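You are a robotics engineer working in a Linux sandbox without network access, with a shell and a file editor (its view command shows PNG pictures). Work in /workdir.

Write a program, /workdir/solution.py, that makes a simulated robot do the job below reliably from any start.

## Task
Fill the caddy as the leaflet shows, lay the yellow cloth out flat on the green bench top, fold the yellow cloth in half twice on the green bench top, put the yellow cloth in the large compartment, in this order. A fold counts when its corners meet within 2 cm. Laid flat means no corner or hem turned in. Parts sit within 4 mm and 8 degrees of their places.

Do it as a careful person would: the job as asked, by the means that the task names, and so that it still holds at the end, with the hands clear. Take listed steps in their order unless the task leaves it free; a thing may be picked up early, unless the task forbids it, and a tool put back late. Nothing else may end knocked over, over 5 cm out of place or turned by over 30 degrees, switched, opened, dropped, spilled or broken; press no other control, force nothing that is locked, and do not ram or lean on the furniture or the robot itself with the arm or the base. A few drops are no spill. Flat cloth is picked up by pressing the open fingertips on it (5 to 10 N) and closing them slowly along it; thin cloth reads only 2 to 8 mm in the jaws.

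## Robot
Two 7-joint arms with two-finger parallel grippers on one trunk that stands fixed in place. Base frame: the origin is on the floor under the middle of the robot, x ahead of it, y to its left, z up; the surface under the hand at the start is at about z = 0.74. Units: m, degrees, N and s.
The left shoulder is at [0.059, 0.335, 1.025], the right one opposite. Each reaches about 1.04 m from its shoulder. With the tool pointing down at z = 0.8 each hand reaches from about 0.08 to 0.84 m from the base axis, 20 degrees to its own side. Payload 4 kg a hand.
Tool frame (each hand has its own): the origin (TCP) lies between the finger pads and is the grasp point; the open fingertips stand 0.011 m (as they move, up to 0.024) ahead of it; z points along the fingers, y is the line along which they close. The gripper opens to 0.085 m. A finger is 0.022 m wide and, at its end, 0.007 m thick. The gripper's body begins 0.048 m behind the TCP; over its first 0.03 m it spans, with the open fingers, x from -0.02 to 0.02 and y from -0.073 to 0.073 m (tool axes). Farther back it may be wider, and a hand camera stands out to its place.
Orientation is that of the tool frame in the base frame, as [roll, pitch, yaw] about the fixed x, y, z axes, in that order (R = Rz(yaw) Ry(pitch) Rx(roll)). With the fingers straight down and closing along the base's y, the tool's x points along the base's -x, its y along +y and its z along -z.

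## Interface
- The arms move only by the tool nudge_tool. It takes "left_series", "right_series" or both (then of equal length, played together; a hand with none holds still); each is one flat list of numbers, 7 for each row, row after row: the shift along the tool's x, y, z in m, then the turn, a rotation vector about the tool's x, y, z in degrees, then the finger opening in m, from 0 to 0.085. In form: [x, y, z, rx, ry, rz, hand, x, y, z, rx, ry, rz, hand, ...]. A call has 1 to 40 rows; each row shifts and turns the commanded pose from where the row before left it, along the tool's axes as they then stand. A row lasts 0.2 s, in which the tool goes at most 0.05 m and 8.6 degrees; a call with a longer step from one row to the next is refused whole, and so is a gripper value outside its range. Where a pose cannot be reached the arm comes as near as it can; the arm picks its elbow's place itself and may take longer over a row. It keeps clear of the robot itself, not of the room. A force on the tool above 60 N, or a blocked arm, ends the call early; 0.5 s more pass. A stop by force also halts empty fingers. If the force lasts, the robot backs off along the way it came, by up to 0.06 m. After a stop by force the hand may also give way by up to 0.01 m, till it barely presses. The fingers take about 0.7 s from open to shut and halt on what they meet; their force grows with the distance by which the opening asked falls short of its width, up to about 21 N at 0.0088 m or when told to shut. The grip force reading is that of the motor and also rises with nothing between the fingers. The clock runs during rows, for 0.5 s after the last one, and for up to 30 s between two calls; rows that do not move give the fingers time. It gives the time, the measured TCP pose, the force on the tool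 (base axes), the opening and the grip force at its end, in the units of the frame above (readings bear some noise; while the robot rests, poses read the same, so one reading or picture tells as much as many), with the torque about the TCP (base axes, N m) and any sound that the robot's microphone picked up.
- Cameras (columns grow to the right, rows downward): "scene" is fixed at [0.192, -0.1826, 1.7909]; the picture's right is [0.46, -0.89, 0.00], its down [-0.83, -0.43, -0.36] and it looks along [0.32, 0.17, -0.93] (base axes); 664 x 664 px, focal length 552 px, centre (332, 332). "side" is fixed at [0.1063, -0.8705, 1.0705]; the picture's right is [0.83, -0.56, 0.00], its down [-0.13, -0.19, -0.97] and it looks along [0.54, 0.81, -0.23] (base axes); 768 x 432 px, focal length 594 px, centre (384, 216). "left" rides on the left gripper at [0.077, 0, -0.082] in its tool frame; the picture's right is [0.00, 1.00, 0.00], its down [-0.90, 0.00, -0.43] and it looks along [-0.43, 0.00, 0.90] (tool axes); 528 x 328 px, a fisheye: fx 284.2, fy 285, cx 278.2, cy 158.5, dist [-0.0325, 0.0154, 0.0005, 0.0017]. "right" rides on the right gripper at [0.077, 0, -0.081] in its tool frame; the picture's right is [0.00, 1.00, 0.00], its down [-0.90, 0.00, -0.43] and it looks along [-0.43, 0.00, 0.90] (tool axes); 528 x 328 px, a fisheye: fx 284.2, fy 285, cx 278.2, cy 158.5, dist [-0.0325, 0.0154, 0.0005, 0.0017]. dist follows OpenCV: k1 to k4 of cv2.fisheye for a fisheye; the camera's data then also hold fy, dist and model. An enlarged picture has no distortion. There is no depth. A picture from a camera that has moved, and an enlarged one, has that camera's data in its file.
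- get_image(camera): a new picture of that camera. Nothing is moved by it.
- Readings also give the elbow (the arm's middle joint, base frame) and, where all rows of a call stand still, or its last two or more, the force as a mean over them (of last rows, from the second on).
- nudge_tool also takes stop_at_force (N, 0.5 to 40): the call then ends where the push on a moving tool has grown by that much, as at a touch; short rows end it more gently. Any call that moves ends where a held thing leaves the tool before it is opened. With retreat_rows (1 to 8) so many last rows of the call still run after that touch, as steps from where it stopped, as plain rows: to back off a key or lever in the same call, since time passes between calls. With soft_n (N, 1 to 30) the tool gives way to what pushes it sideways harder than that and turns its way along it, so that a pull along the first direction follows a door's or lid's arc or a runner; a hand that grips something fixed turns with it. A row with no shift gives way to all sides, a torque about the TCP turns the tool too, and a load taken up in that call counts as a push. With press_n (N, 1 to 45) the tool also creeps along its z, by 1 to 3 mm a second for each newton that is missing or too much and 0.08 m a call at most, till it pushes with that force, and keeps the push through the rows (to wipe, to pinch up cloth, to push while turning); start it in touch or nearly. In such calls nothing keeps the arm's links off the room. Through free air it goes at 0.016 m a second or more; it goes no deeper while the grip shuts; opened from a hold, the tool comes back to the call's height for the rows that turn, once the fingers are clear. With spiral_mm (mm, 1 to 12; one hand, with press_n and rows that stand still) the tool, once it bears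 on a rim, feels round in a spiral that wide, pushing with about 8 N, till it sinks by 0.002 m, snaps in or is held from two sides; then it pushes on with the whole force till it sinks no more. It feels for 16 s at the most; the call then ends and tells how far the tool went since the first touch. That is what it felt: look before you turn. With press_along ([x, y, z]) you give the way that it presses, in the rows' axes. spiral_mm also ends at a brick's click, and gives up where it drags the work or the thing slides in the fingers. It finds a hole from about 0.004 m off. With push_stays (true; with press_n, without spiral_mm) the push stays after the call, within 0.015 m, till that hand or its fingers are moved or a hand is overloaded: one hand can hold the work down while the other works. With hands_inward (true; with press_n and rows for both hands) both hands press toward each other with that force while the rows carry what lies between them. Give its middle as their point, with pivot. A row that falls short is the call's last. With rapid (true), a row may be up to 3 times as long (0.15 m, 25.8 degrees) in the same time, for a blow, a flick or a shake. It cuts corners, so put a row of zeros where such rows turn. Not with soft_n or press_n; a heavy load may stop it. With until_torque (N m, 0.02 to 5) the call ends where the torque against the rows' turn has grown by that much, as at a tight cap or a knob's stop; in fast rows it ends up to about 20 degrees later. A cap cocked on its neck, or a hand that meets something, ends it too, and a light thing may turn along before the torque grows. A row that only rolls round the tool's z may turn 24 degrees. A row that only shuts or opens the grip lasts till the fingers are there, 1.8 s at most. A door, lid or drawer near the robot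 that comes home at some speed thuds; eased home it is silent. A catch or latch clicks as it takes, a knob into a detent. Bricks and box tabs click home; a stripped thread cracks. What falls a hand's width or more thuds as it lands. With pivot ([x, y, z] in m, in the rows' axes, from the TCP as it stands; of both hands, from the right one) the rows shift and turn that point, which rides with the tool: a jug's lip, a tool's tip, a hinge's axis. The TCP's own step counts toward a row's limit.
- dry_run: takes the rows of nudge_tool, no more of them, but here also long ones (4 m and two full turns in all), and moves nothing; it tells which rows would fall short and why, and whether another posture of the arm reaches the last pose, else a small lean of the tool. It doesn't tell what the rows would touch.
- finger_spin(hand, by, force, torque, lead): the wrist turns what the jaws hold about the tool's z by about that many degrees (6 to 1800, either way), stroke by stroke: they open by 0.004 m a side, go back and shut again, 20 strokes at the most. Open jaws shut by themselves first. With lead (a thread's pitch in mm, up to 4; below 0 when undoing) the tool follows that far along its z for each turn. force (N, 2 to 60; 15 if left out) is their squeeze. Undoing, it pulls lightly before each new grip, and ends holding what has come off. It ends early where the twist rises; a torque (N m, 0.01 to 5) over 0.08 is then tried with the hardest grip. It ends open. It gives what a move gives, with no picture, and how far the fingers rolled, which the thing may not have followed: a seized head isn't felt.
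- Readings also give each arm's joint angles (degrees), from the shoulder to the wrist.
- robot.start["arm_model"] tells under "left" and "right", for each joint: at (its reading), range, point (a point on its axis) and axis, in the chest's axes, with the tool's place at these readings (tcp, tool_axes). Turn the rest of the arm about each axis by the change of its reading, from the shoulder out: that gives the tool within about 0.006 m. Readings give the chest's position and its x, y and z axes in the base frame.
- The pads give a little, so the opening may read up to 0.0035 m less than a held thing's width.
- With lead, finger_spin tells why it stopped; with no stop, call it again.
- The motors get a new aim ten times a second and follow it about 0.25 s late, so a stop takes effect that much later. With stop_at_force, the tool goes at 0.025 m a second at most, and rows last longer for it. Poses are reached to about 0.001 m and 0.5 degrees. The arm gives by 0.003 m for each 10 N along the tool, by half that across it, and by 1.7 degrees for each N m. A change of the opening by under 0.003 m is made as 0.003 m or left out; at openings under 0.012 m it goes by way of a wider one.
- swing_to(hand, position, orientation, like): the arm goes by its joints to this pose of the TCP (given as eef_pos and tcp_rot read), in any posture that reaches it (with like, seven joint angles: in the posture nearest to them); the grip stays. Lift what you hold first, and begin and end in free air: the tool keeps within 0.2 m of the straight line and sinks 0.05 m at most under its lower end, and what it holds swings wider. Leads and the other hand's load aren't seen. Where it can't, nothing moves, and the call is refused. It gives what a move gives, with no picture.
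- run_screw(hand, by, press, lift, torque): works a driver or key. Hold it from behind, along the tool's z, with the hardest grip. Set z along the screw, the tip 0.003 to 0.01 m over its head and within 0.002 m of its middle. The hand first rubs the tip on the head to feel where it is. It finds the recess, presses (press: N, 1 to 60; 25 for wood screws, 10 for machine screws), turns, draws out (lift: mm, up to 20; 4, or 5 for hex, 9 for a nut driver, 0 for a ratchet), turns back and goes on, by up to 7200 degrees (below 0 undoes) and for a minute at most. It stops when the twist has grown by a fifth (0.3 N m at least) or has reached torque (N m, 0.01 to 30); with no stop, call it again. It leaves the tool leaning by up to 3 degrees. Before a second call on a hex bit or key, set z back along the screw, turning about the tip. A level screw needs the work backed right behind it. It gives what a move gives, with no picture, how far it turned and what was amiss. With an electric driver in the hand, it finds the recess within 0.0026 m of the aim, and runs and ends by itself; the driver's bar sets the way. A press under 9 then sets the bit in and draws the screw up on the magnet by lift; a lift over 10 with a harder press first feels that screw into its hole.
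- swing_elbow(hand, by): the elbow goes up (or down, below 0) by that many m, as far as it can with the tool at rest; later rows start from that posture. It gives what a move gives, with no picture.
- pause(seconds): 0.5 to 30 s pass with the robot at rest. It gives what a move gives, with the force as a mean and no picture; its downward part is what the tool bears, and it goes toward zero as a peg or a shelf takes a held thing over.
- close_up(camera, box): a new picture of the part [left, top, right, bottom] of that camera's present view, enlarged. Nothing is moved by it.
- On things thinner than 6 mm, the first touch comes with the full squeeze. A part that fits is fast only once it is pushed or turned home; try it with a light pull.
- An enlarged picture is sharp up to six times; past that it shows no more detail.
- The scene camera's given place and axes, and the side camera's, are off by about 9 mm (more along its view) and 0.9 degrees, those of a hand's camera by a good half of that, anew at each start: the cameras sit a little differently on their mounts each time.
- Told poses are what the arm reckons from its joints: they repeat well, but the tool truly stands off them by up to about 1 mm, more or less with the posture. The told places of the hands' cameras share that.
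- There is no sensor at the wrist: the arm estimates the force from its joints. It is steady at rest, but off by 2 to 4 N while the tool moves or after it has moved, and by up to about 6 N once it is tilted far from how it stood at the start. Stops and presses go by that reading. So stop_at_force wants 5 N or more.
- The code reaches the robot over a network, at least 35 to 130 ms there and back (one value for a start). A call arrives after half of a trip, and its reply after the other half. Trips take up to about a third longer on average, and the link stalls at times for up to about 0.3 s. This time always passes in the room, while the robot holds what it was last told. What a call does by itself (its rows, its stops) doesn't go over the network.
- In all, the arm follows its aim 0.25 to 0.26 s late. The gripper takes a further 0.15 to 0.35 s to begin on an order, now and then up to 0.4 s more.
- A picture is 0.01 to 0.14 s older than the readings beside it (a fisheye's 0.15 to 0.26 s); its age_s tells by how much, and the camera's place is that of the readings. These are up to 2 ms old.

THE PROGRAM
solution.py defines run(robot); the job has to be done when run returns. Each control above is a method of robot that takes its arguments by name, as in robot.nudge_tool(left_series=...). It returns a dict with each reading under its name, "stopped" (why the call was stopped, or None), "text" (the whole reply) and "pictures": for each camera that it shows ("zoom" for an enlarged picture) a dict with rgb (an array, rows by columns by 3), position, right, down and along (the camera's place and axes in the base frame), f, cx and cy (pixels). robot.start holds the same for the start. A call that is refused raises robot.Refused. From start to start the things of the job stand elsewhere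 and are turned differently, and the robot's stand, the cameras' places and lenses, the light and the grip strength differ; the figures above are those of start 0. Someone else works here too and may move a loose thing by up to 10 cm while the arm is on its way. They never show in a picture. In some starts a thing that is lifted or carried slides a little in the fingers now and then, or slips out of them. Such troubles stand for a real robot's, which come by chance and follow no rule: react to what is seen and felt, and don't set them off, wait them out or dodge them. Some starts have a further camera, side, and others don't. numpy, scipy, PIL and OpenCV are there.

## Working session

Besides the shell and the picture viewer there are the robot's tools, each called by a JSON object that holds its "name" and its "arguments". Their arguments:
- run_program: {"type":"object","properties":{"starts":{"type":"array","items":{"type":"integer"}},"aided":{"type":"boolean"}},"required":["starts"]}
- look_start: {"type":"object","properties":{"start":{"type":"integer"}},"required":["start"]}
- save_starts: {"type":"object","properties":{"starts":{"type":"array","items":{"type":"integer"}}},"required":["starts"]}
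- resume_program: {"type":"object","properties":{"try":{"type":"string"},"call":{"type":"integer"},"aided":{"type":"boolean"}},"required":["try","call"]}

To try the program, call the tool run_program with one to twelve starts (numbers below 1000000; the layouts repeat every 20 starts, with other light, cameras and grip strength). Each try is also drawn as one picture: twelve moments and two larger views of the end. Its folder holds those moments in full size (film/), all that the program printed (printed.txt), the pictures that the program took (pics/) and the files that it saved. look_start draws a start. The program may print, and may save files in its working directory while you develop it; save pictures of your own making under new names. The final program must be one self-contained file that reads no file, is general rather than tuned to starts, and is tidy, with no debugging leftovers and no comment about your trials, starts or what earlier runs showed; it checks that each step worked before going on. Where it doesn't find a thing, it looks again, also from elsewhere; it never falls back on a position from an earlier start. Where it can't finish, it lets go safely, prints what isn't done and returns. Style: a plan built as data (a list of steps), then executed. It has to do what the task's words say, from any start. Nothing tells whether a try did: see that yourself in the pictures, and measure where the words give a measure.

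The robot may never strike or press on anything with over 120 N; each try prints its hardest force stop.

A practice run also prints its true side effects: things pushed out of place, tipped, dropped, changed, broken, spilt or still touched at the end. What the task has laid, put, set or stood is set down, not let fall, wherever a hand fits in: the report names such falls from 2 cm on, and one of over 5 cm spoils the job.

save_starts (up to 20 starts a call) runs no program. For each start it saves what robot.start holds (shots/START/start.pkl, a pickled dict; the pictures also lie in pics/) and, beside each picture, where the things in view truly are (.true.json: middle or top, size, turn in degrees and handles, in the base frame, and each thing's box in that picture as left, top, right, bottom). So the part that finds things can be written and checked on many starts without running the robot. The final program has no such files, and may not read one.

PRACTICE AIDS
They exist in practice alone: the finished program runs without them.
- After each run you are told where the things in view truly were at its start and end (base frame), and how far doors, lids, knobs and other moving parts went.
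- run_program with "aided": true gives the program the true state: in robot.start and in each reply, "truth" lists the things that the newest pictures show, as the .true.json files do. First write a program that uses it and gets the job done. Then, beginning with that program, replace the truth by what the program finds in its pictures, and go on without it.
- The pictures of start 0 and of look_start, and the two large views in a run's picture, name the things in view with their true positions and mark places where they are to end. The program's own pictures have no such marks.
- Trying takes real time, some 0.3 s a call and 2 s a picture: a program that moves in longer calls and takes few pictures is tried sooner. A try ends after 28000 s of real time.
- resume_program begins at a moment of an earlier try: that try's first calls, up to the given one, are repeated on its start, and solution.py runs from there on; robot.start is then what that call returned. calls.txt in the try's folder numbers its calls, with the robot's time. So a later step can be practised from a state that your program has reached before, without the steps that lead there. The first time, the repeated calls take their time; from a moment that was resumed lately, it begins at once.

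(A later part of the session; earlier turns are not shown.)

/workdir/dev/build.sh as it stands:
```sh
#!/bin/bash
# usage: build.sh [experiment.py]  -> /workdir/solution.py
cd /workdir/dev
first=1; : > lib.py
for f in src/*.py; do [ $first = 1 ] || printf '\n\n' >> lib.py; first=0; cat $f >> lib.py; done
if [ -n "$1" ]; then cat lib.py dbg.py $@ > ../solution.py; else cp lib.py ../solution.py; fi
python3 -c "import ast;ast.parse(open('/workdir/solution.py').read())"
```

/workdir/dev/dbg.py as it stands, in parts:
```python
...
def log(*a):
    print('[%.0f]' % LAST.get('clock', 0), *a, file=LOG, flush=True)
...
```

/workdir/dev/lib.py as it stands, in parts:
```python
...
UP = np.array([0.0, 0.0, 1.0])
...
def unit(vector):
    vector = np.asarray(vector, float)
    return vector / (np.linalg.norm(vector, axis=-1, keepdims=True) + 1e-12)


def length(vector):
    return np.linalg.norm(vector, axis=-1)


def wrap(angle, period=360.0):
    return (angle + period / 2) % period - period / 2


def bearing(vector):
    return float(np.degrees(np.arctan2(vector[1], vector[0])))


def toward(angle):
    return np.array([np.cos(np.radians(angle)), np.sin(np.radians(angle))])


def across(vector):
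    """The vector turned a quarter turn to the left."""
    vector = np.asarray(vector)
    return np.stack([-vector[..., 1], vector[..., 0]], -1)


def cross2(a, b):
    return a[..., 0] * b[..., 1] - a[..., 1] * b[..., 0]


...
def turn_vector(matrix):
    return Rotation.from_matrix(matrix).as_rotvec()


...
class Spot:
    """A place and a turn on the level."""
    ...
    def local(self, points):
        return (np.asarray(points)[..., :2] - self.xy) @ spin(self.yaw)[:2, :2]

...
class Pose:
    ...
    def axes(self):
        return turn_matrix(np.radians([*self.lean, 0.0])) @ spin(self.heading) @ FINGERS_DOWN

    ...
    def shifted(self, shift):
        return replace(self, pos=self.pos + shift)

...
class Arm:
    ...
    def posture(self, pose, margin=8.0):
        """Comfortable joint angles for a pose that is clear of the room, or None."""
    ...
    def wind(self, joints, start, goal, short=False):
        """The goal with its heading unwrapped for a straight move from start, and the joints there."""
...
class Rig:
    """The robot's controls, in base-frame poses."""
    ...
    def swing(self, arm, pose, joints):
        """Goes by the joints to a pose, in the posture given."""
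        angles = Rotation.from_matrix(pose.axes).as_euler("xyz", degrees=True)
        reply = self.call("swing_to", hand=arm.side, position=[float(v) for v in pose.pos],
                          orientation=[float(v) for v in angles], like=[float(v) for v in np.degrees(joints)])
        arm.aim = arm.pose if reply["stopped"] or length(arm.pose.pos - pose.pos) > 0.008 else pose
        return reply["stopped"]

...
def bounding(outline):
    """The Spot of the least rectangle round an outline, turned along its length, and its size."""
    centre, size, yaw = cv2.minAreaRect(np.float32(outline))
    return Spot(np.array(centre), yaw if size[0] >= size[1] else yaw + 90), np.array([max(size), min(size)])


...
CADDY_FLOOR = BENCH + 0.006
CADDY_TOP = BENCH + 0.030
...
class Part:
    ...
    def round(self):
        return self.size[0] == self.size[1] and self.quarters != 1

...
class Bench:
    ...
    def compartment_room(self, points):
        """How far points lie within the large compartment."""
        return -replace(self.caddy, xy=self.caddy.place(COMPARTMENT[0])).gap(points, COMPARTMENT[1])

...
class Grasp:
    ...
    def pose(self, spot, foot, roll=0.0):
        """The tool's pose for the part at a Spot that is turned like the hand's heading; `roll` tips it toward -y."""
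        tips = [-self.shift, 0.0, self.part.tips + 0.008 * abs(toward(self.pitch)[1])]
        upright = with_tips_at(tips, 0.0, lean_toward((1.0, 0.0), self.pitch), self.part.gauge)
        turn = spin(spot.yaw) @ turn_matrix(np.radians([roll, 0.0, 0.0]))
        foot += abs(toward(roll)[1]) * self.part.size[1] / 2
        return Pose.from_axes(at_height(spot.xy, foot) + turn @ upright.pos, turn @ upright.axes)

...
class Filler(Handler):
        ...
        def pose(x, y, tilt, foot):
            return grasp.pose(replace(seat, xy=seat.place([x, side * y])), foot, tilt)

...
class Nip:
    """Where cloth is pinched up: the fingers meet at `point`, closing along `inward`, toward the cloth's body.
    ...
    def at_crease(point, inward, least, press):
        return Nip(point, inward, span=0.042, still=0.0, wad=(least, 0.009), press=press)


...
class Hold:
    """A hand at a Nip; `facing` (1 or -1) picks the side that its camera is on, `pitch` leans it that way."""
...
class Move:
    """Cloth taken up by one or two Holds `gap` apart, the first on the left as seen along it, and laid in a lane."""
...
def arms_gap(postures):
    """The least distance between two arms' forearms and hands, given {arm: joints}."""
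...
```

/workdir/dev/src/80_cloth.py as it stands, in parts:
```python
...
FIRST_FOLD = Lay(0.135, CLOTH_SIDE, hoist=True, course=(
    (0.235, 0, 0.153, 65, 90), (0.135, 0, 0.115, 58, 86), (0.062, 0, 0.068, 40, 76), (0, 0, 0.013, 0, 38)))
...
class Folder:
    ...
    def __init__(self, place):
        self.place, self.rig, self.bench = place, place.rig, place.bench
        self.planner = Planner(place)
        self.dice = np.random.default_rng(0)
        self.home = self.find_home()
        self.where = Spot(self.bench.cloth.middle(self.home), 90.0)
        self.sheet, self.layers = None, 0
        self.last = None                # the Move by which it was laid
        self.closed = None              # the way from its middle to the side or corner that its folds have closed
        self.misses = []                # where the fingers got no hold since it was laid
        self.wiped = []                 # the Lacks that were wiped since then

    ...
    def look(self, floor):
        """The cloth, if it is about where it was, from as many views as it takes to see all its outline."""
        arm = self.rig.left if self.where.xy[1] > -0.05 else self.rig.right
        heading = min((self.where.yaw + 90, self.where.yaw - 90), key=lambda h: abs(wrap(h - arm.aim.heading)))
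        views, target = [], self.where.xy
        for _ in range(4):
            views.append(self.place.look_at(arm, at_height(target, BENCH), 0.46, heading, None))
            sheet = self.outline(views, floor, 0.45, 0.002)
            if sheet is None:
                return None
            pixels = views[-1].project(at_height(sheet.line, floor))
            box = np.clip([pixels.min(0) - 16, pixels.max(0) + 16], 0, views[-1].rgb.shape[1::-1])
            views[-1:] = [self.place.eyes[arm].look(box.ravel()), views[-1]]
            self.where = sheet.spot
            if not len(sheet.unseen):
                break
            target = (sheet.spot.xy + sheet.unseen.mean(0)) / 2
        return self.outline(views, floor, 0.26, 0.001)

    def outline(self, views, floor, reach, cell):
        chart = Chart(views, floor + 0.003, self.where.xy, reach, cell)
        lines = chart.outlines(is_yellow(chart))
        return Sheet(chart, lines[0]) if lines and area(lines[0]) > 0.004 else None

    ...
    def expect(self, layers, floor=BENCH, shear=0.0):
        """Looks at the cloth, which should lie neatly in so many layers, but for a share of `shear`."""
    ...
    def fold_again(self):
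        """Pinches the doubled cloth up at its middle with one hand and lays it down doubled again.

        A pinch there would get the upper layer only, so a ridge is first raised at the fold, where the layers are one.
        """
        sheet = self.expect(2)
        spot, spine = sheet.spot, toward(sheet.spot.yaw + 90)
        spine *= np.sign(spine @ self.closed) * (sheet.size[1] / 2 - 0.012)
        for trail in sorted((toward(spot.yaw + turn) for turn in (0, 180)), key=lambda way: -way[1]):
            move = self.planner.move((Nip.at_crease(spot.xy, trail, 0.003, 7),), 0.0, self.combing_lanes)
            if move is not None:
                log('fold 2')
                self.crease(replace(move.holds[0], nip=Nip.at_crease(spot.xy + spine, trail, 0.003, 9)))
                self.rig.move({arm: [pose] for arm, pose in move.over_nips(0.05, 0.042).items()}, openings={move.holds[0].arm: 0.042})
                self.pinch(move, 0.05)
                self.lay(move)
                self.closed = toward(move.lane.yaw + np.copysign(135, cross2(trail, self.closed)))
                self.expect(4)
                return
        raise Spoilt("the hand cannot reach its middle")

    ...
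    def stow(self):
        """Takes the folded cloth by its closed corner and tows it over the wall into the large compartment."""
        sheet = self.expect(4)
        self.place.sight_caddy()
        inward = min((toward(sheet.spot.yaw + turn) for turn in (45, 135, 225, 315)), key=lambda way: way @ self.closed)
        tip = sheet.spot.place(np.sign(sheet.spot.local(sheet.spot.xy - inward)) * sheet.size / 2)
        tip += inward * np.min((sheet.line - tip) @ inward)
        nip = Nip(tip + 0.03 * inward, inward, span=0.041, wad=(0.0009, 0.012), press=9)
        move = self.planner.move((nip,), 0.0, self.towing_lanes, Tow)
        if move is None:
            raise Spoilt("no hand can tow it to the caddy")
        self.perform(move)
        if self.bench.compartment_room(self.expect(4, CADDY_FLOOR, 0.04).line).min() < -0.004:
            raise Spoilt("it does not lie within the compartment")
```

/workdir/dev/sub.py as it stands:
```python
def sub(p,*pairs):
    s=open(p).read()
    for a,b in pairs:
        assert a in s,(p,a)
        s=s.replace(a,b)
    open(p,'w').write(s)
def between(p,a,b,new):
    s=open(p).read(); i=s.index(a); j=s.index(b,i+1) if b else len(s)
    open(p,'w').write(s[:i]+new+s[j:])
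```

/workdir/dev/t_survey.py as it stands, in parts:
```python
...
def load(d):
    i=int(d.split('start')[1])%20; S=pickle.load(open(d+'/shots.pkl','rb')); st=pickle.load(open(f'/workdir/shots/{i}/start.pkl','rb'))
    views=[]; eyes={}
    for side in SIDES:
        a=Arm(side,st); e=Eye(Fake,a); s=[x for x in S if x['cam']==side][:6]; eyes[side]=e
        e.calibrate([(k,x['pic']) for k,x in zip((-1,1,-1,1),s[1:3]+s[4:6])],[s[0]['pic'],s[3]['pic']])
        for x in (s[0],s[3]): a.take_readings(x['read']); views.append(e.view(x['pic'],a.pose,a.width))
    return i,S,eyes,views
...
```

View /workdir/my/a.png

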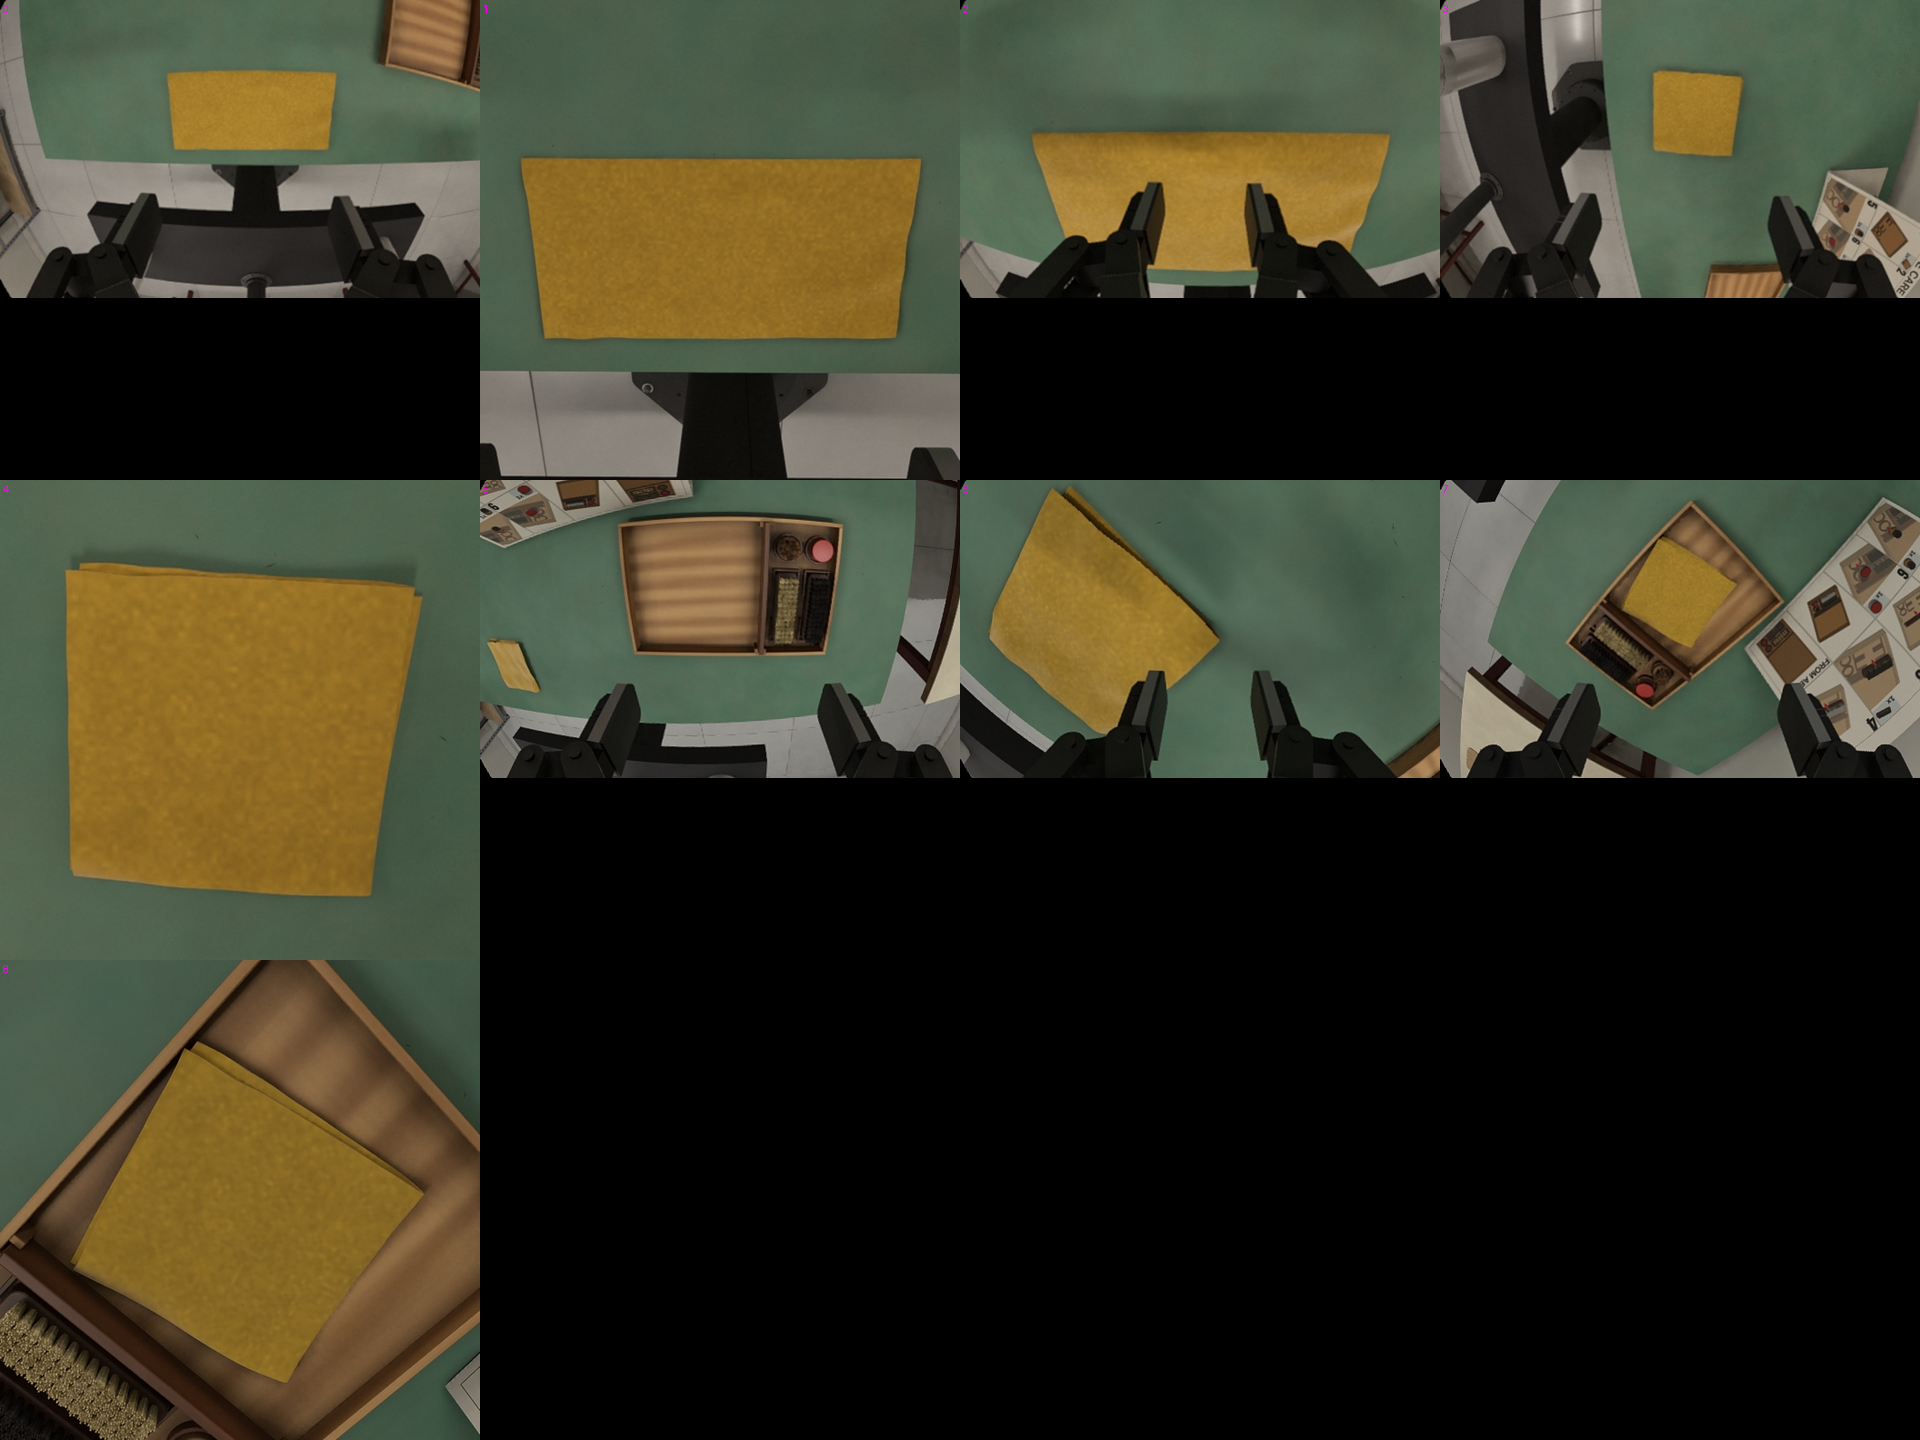

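```bash
cd /workdir/dev; cat > stows.py <<'E'
import pickle,sys,glob,numpy as np
from lib import *
for d in sorted(sum((glob.glob('/workdir/runs/'+a) for a in sys.argv[1:]),[])):
    try: S,M=pickle.load(open(d+'/sheets.pkl','rb'))
    except Exception: continue
    for i,s in enumerate(S[:-1]):
        t,u=s['truth'],S[i+1]['truth']
        if not t or not u: continue
        c,e=np.array(t['own_corners']),np.array(u['own_corners'])
        mv=[m for m in M if s['n']<=m[0]<S[i+1]['n']]
        if len(mv) and e[:,2].min()>0.7455 and np.ptp(c[:,:2],axis=0).max()<0.05 and np.ptp(e[:,:2],axis=0).max()<0.06:
            _,nips,xy,yaw=mv[-1]; p,inw=nips[0]
            g=lambda c:round(1000*max(length(a-b) for a in c for b in c))
            sp=bounding(S[i+1]['line'])[0]
            print(d[14:],'before',round(wrap(bearing(c[:,:2].mean(0)-p)-bearing(inw))),'after',round(wrap(bearing(e[:,:2].mean(0)-xy)-yaw)),'len',round(1000*length(e[:,:2].mean(0)-xy)),'bend',round(wrap(bearing(inw)-yaw)),'centre',(Spot(xy,yaw).local(sp.xy)*1000).round(),'gap',g(c),g(e),'chir',round(wrap(bearing(inw)-90)))
E
python3 stows.py '11[0-8]_*' '120*' '123*'
```

```text
118_start46 before -1 after 13 len 183 bend 2 centre [76. 20.] gap 13 9 chir 43
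120_start113 before 0 after 8 len 179 bend 12 centre [76. 11.] gap 17 18 chir 50
120_start114 before 0 after -16 len 173 bend -63 centre [ 77. -25.] gap 31 44 chir -45
120_start117 before 1 after -10 len 177 bend -21 centre [ 81. -13.] gap 26 44 chir -47
120_start118 before 0 after -5 len 178 bend -36 centre [ 78. -12.] gap 14 22 chir -49
120_start120 before -1 after 2 len 177 bend 81 centre [77.  1.] gap 18 16 chir 43
120_start123 before -2 after 11 len 184 bend 10 centre [82. 15.] gap 20 14 chir 33
123_start46 before -1 after 14 len 186 bend 1 centre [83. 27.] gap 13 13 chir 42
```

```bash
cd /workdir/dev; python3 - <<'E'
from sub import *
sub('src/80_cloth.py',
("""                self.closed = toward(move.lane.yaw + np.copysign(135, cross2(trail, self.closed)))
""","""                self.hand = np.sign(cross2(trail, self.closed))
                self.closed = toward(move.lane.yaw + 135 * self.hand)
"""),
("""        self.misses = []                # where""","""        self.hand = 0                   # 1 or -1, for the two mirror images in which it can lie folded twice
        self.misses = []                # where"""),
("nip = Nip(tip + 0.03 * inward, inward, span=0.041,","nip = Nip(tip + 0.03 * inward, inward, slant=9 * self.hand, span=0.041,"),
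("""        if self.bench.compartment_room(self.expect(4, CADDY_FLOOR, 0.04).line).min() < -0.004:
""","""        self.expect(4, CADDY_FLOOR, 0.04)
        if self.bench.compartment_room(self.outline(self.views, CADDY_TOP, 0.2, 0.002).line).min() < -0.004:
"""),
("""        return self.outline(views, floor, 0.26, 0.001)""","""        self.views = views
        return self.outline(views, floor, 0.26, 0.001)"""),
("self.sheet, self.layers = None, 0","self.views, self.sheet, self.layers = [], None, 0"),
)
E
cat > e36.py <<'E'
def rows_of(arm,poses):
    rows=[];last=arm.aim
    for p in poses:
        rows+=[*(last.axes.T@(p.pos-last.pos)),*np.degrees(turn_vector(last.axes.T@p.axes)),0.0]; last=p
    return [float(v) for v in rows]
@exp
def run(robot):
    rig=Rig(robot); L,R=rig.left,rig.right
    trail=unit(-across(np.array([0.018,0.255])))
    holds=(Hold(L,Nip.at_crease(np.array([0.429,0.303]),trail,0,7),-1,0),Hold(R,Nip.at_crease(np.array([0.411,0.048]),trail,0,7),-1,0))
    move=Move(holds,0.262,FIRST_FOLD,Spot(np.array([0.4,0.32]),-36))
    up=lambda k:{a:p.shifted(0.06*UP) for a,p in k.items()}
    keys=[up(k) for k in move.keys()]
    for a in (L,R): rig.swing(a,keys[0][a],a.posture(keys[0][a]))
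    log(np.degrees(L.joints).round(),np.degrees(R.joints).round())
    t=time.time(); r=robot.dry_run(**{a.side+'_series':rows_of(a,[k[a] for k in keys[1:]]) for a in (L,R)}); log(r['text'],time.time()-t)
    tight=[up(k) for k in replace(move,gap=0.1).keys()]
    r=robot.dry_run(**{a.side+'_series':rows_of(a,[k[a] for k in tight[1:]]) for a in (L,R)}); log(r['text'])
    for k in keys[1:]:
        pred={a:a.wind(a.joints,a.aim,k[a],True)[1] for a in k}
        s=rig.move({a:[k[a]] for a in k},short=True); log(s,'gap',round(arms_gap({L:L.joints,R:R.joints}),3),round(arms_gap(pred),3),np.degrees(L.joints).round(),np.degrees(R.joints).round(),*[np.degrees(v).round() for v in pred.values()])
        if s: break
    rig.move({a:[keys[2][a]] for a in k},short=True)
    s=rig.move({a:[tight[2][a]] for a in k},short=True,speed=0.05); log(s,'gap',round(arms_gap({L:L.joints,R:R.joints}),3),length(L.pose.pos-R.pose.pos))
E
./build.sh e36.py
```

```text
(no output)
```

{"name": "run_program", "arguments": {"starts": [122], "aided": true}}

```text
start 122: the program ran to its end; ended at 41 s after 13 calls; force stops 0; side effects: none; picture: runs/124_start122/film.png
truly, at the start (base frame, m): wooden caddy middle [0.426, -0.244, 0.755], turned 64.0 degrees; divider middle [0.369, 0.212, 0.758], turned -70.0 degrees; cream shoe brush middle [0.225, 0.081, 0.759], turned -91.0 degrees; black shoe brush middle [0.323, 0.056, 0.759], turned -178.0 degrees; round dauber middle [0.47, 0.406, 0.758], turned -27.0 degrees; red wax tin middle [0.274, 0.501, 0.752], turned 154.0 degrees; yellow cloth middle [0.497, 0.27, 0.757], its own corners [[0.524, 0.268, 0.741], [0.511, 0.145, 0.746], [0.447, 0.297, 0.753], [0.545, 0.389, 0.741]], 22% lying open; green bench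 top top [0.53, 0.0, 0.74], turned -90.0 degrees; large compartment top [0.373, -0.219, 0.746], turned 64.0 degrees; shoe care set leaflet middle [0.753, -0.013, 0.873], turned -91.0 degrees
truly, at the end (base frame, m): wooden caddy middle [0.426, -0.244, 0.755], turned 64.0 degrees; divider middle [0.369, 0.212, 0.758], turned -70.0 degrees; cream shoe brush middle [0.225, 0.081, 0.759], turned -91.0 degrees; black shoe brush middle [0.323, 0.056, 0.759], turned -178.0 degrees; round dauber middle [0.47, 0.406, 0.758], turned -27.0 degrees; red wax tin middle [0.274, 0.501, 0.752], turned 154.0 degrees; yellow cloth middle [0.497, 0.27, 0.757], its own corners [[0.524, 0.268, 0.741], [0.511, 0.145, 0.746], [0.447, 0.297, 0.753], [0.545, 0.389, 0.741]], 22% lying open; green bench top top [0.53, 0.0, 0.74], turned -90.0 degrees; large compartment top [0.373, -0.219, 0.746], turned 64.0 degrees; shoe care set leaflet middle [0.753, -0.013, 0.873], turned -91.0 degrees
```

```bash
cd /workdir; cat runs/124*/log.txt | cut -c1-600
```

```text
[21] [ -15.   25.  -26.  115.   16.   44. -106.] [ 30.  41. -29.  86.  22.  59.  22.]
[21] right hand would fall short: row 5, 6 (row 5: the arm would meet the other arm; short by 0.016 m and 0.0 degrees; no clear posture reaches the last pose from here; it does with the tool turned by [9.0, 12.0, 0.0] degrees about the base axes) 1.3179216384887695
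[21] right hand would fall short: row 5, 6, 7 (row 5: joint 4 at its end (1 is at the shoulder); short by 0.029 m and 1.0 degrees; no clear posture reaches the last pose from here; it does with the tool turned by [14.0, 3.0, 3.0] degrees about the base axes)
[22] None gap 0.081 0.082 [-22.  18. -32. 102.  11.  58. -94.] [ 32.  34. -28.  77.  21.  71.  18.] [-21.  17. -31. 102.  10.  58. -94.] [ 32.  34. -28.  78.  21.  71.  18.]
[25] None gap 0.082 0.082 [-28.  36. -40.  84.  11.  46. -62.] [ 50.  44. -12.  60.  34.  80. -12.] [-28.  36. -40.  84.  12.  46. -62.] [ 50.  44. -12.  60.  34.  80. -11.]
[26] None gap 0.082 0.082 [-48.  32. -48. 104.   7.  32. -50.] [ 61.  48. -10.  61.  35.  82. -24.] [-47.  32. -47. 104.   7.  32. -50.] [ 61.  48. -11.  61.  35.  82. -23.]
[27] None gap 0.082 0.082 [-69.  40. -57. 120.   7.  16. -36.] [ 73.  57.  -7.  56.  38.  86. -33.] [-69.  40. -57. 120.   7.  16. -36.] [ 73.  57.  -7.  56.  39.  86. -33.]
[33] None gap 0.082 0.082 [-24.  35.  22. 129. -84.  50.  64.] [ 79.  65.  -6.  48.  38.  88. -37.] [-78.  49. -55. 127.  13.   8. -28.] [ 79.  66.  -6.  48.  38.  89. -38.]
[34] None gap 0.082 0.078 [-24.  32.  26. 129. -79.  52.  61.] [ 79.  65.  -6.  48.  38.  88. -37.] [-27.  29.  25. 129. -74.  53.  58.] [ 82.  66.  -6.  40.  38.  96. -35.]
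[35] None gap 0.079 0.011 [-15.  23.  30. 124. -59.  47.  33.] [ 78.  62.  -8.  49.  36.  88. -36.] [ -2.  17.  37. 116. -38.  50.   8.] [ 72.  54. -14.  47.  28.  90. -30.]
[41]   ! 13 nudge_tool stopped in row 10 (left hand): the arm was blocked (hand on the other arm); the commanded pose is now the measured one {}
[41] stopped in row 10 (left hand): the arm was blocked (hand on the other arm); the commanded pose is now the measured one gap -0.024 0.13245440725019303
```

```bash
cd /workdir; ls dev dev/src; wc -l dev/src/*.py; cat dev/build.sh; cat dev/empty.py
```

```text
dev:
build.sh
cache
cam.py
common.py
common2.py
corners.py
counter
dbg.py
e1.py
e10.py
e11.py
e12.py
e13.py
e14.py
e15.py
e16.py
e17.py
e18.py
e19.py
e2.py
e20.py
e21.py
e22.py
e23.py
e24.py
e25.py
e26.py
e27.py
e28.py
e3.py
e30.py
e31.py
e32.py
e33.py
e34.py
e35.py
e36.py
e4.py
e5.py
e6.py
e7.py
e8.py
e9.py
empty.py
fake.py
fb.py
fc.py
feat.py
folds.py
gal.py
gal2.py
hist.py
kin.py
last.sh
lastn.sh
learn.py
lib.py
mont.py
old
pick.py
regen.py
sheets.py
src
src_bak_2030
src_bak_2100
src_bak_2315
stats.py
stats2.py
stows.py
strip.py
sub.py
summ.py
t10.py
t11.py
t12.py
t13.py
t14.py
t2.py
t3.py
t4.py
t5.py
t6.py
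t7.py
t8.py
t9.py
t_change.py
t_lie.py
t_lie2.py
t_pairs.py
t_plan.py
t_rough.py
t_survey.py
t_trust.py
util.py
x0.py

dev/src:
10_motion.py
20_camera.py
30_sight.py
40_things.py
50_workplace.py
55_handling.py
58_retrieving.py
60_filling.py
70_sheet.py
75_holds.py
80_cloth.py
90_plan.py
   452 dev/src/10_motion.py
    81 dev/src/20_camera.py
   211 dev/src/30_sight.py
   305 dev/src/40_things.py
   131 dev/src/50_workplace.py
   109 dev/src/55_handling.py
   163 dev/src/58_retrieving.py
   219 dev/src/60_filling.py
   129 dev/src/70_sheet.py
   223 dev/src/75_holds.py
   432 dev/src/80_cloth.py
    72 dev/src/90_plan.py
  2527 total
#!/bin/bash
# usage: build.sh [experiment.py]  -> /workdir/solution.py
cd /workdir/dev
first=1; : > lib.py
for f in src/*.py; do [ $first = 1 ] || printf '\n\n' >> lib.py; first=0; cat $f >> lib.py; done
if [ -n "$1" ]; then cat lib.py dbg.py $@ > ../solution.py; else cp lib.py ../solution.py; fi
python3 -c "import ast;ast.parse(open('/workdir/solution.py').read())"
```

```bash
cd /workdir; cat dev/src/75_holds.py
```

```text
# ---------------------------------------------------------------- holding and laying cloth

NIP_DEPTH = 0.034


def nod(angle):
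    return turn_matrix(np.radians([0.0, angle, 0.0]))


@dataclass(frozen=True)
class Nip:
    """Where cloth is pinched up: the fingers meet at `point`, closing along `inward`, toward the cloth's body.

    With `still` at 1 the inner finger rests and the outer one goes the whole `span`; at 0 both go alike.
    In the air `inward` is turned by `slant` from the way that the cloth hangs.
    """
    point: np.ndarray
    inward: np.ndarray
    slant: float = 0.0
    span: float = 0.044
    still: float = 1.0
    wad: tuple = (0.0009, 0.025)    # the openings that tell of a good hold
    floor: float = 0.0              # height of what the cloth lies on
    roll: float = 0.0               # how far the fingers lean to point inward
    press: float = 8.0              # the push on the fingertips

    @staticmethod
    def at_corner(corner, slant=0.0):
        return Nip(corner.tip + NIP_DEPTH * corner.inward, corner.inward, slant)

    @staticmethod
    def at_hem(edge, inward):
        return Nip(edge + 0.056 * inward, inward)

    @staticmethod
    def at_crease(point, inward, least, press):
        return Nip(point, inward, span=0.042, still=0.0, wad=(least, 0.009), press=press)


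@dataclass(frozen=True)
class Hold:
    """A hand at a Nip; `facing` (1 or -1) picks the side that its camera is on, `pitch` leans it that way."""
    arm: Arm
    nip: Nip
    facing: int
    pitch: float

    def pose(self, point, height, turn, opening):
        axes = turn @ spin(90 * self.facing) @ nod(self.pitch) @ FINGERS_DOWN
        height += 0.008 * abs(toward(self.pitch)[1])
        return Pose.from_axes(at_height(point, BENCH + height) - fingertip(opening) * axes[:, 2], axes)

    def on_bench(self, height, opening=0.0):
        nip = self.nip
        point = nip.point - nip.inward * nip.still * opening / 2
        height += nip.floor + abs(toward(nip.roll)[1]) * (opening / 2 + 0.007)
        return self.pose(point, height, spin(bearing(nip.inward)) @ nod(-nip.roll), opening)

    def in_lane(self, lane, offset, stage, face, opening=0.0):
        back, aside, height, sag, roll = stage
        turn = spin(lane.yaw) @ nod(sag) @ spin(face * self.nip.slant) @ nod(-roll) @ spin(90 - 90 * face)
        return self.pose(lane.place([back, aside + face * offset]), height, turn, opening)


@dataclass(frozen=True)
class Lay:
    """How held cloth is laid in a lane, a Spot at the hands' last place that points along the trailing cloth.

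    A stage of the `course` is: distance back along the lane, distance aside, height, slope of the cloth,
    lean of the fingers on it.
    """
    hang: float             # length of what trails from the fingers
    width: float
    course: tuple
    face: int = 1           # -1 lays it other face up, so that the creases of the pinch curl up and can be wiped out
    hoist: bool = False     # whether it has to hang clear before it is carried off

    @property
    def parting(self):
        *_, low, _, roll = self.course[-1]
        return (-0.0008 * roll, 0, low + 0.033, 0, roll), (-0.0008 * roll - 0.005, 0, 0.11, 0, roll / 2)

    def ground(self):
        """Points round where the cloth will rest, and round all that it and the hands sweep."""
        def rim(front, back, half):
            return np.vstack([block(np.linspace(front, back, 7), (-half, half), [0.0]),
                              block((front, back), np.linspace(-half, half, 7), [0.0])])[:, :2]
        back, aside, *_, roll = np.array(self.course).T
        return rim(-0.04, self.hang, self.width / 2), rim(-0.04 - 0.002 * roll[-1], back[0], self.width / 2 + aside.max())


@dataclass(frozen=True)
class Move:
    """Cloth taken up by one or two Holds `gap` apart, the first on the left as seen along it, and laid in a lane."""
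    holds: tuple
    gap: float
    lay: Lay
    lane: Spot

    def poses(self, stage, opening=0.0):
        return {hold.arm: hold.in_lane(self.lane, side * self.gap / 2, stage, self.lay.face, opening)
                for hold, side in zip(self.holds, (1, -1))}

    def over_nips(self, height, opening=0.0):
        return {hold.arm: hold.on_bench(height, opening) for hold in self.holds}

    def approach(self):
        """Poses between the pinch and the head of the lane."""
        lay, nips = self.lay, [hold.nip for hold in self.holds]
        first, last = np.mean([nip.point for nip in nips], 0), self.lane.place(lay.course[0][:2])
        yaw = bearing(-across(nips[0].point - nips[1].point) if len(nips) > 1 else nips[0].inward)
        share = min(0.5, 0.03 / length(last - first)) if lay.hoist else 0.5
        midway = Spot(first + share * (last - first), yaw + share * wrap(self.lane.yaw + 90 - 90 * lay.face - yaw))
        height = lay.course[0][2] * (1.0 if lay.hoist else 0.86)
        return [replace(self, lane=midway, lay=replace(lay, face=1)).poses((0, 0, height, 70, 75))]

    def keys(self):
        return [self.over_nips(0.05), *self.approach(), *map(self.poses, self.lay.course + self.lay.parting)]


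class Tow(Move):
    """A Move in which the cloth is never lifted clear, so that its layers stay as they lie."""

    def approach(self):
        first, last = self.holds[0].nip.point, self.lane.place(self.lay.course[0][:2])
        share = min(0.45, 0.1 / length(last - first))
        return [replace(self, lane=Spot(first + part * (last - first), bearing(first - last)))
                .poses((0, *self.lay.course[0][1:])) for part in (share, 1 - share)]


def arms_gap(postures):
    """The least distance between two arms' forearms and hands, given {arm: joints}."""
    bodies = []
    for arm, joints in postures.items():
        tip, axes, points, _ = arm.forward(joints)
        wrist = tip - arm.links[2] * axes[:, 2]
        centres = np.vstack([tip + HAND_BALLS[:, :3] @ axes.T, np.linspace(wrist, points[3], 6)])
        bodies.append((centres, np.concatenate([HAND_BALLS[:, 3], np.full(6, 0.08)])))
    (ones, radii), (others, more) = bodies
    return float(np.min(length(ones[:, None] - others) - radii[:, None] - more))


class Planner:
    """Finds hands and lanes for cloth."""

    PITCHES = (0, 10, -10, 20, -20)

    def __init__(self, place):
        self.place, self.bench = place, place.bench

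    def room(self, points):
        return self.bench.room(points, but=self.bench.cloth)

    def holds(self, arm, nip):
        """The Holds that an arm can take at a Nip, with their postures, the plainest first."""
        fingers = nip.point + np.outer([-nip.span * (1 + nip.still) / 2, nip.span * (1 - nip.still) / 2], nip.inward)
        room = self.bench.compartment_room(fingers) if nip.floor else self.room(fingers)
        if min(room.min() - 0.02, self.bench.inset(fingers).min() - 0.005) < 0:
            return []
        holds = (Hold(arm, nip, facing, pitch) for pitch in self.PITCHES for facing in (1, -1))
        return [(hold, joints) for hold in holds if (joints := arm.posture(hold.on_bench(0.0))) is not None
                and arm.posture(hold.on_bench(0.06, nip.span)) is not None]

    def crews(self, nips, clearance=0.015):
        """Ways to share Nips out among the hands: each a list of (Hold, posture), the plainest first."""
        crews = []
        for arms in itertools.permutations(self.place.arms, len(nips)):
            if arms[0].sign * (nips[0].point - nips[-1].point)[1] < 0:
                continue
            for crew in itertools.product(*(self.holds(arm, nip) for arm, nip in zip(arms, nips))):
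                gap = arms_gap({hold.arm: joints for hold, joints in crew}) if len(crew) > 1 else 1.0
                if gap > clearance:
                    twist = sum(abs(np.degrees(joints[6])) for _, joints in crew)
                    crews.append((sum(abs(hold.pitch) for hold, _ in crew) + twist / 40 - 200 * min(gap, 0.05), crew))
        return [crew for _, crew in sorted(crews, key=lambda pair: pair[0])]

    def lanes(self, holds, gap, lay, home):
        """Lanes with room for a Lay, within the arms' reach and near `home`, the best first: (cost, Lay, lane)."""
        grid = block(np.arange(0.2, 0.86, 0.02), np.arange(-0.4, 0.66, 0.03), [0.0])[:, :2]
        if len(holds) > 1:
            yaws = [(turn + 90 - 90 * holds[0].arm.sign * lay.face, abs(turn) / 400) for turn in range(-36, 37, 12)]
        else:
            yaws = [(bearing(lay.face * holds[0].nip.inward) + turn, abs(turn) / 3000) for turn in range(-180, 180, 15)]
        rest, sweep = lay.ground()
        lanes = []
        for yaw, cost in yaws:
            turned = Move(holds, gap, lay, Spot(np.zeros(2), yaw))
            resting, swept = (grid[:, None] + turned.lane.place(points) for points in (rest, sweep))
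            room = np.minimum(self.room(swept).min(1), self.bench.inset(resting).min(1))
            if len(holds) == 1:
                room = np.minimum(room, self.bench.inset(grid + turned.lane.place(lay.course[0][:2])) - 0.09)
            spare = np.min([arm.spare_reach(at_height(grid, 0.0) + pose.pos - arm.links[2] * pose.axes[:, 2])
                            for stage in lay.course + lay.parting for arm, pose in turned.poses(stage).items()], 0)
            cost += length(resting.mean(1) - home) + 4 * np.maximum(0.04 - room, 0) + 4 * np.maximum(0.04 - spare, 0)
            lanes += [(cost[k], lay, Spot(grid[k], yaw)) for k in np.flatnonzero((room > 0.005) & (spare > 0.01))]
        lanes.sort(key=lambda lane: lane[0])
        return lanes[:8] + lanes[8:200:12]

    @staticmethod
    def feasible(move, postures):
        """Whether the arms get through a Move, given {arm: joints} over its Nips."""
        state = {arm: (pose, postures[arm]) for arm, pose in move.over_nips(0.0).items()}
        for poses in move.keys():
            for arm, goal in poses.items():
                state[arm] = arm.wind(state[arm][1], state[arm][0], goal, short=True)
                if state[arm][0] is None or arm.posture(goal, 5) is None:
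                    return False
            if len(state) > 1 and arms_gap({arm: joints for arm, (_, joints) in state.items()}) < 0.0:
                return False
        return True

    def move(self, nips, gap, lanes, kind=Move):
        """The best Move for these Nips into one of the `lanes(holds)`, or None."""
        options = []
        for rank, crew in enumerate(self.crews(nips)[:6 if len(nips) > 1 else 14]):
            holds = tuple(hold for hold, _ in crew)
            postures = {hold.arm: hold.arm.arrival(hold.on_bench(0.06), CRUISE, joints) for hold, joints in crew}
            options += [(cost + 0.03 * rank, kind(holds, gap, lay, lane), postures) for cost, lay, lane in lanes(holds)]
        options.sort(key=lambda option: option[0])
        return next((move for _, move, postures in options if self.feasible(move, postures)), None)

    def move_home(self, nips, gap, lay, home):
        return self.move(nips, gap, lambda holds: self.lanes(holds, gap, lay, home))
```

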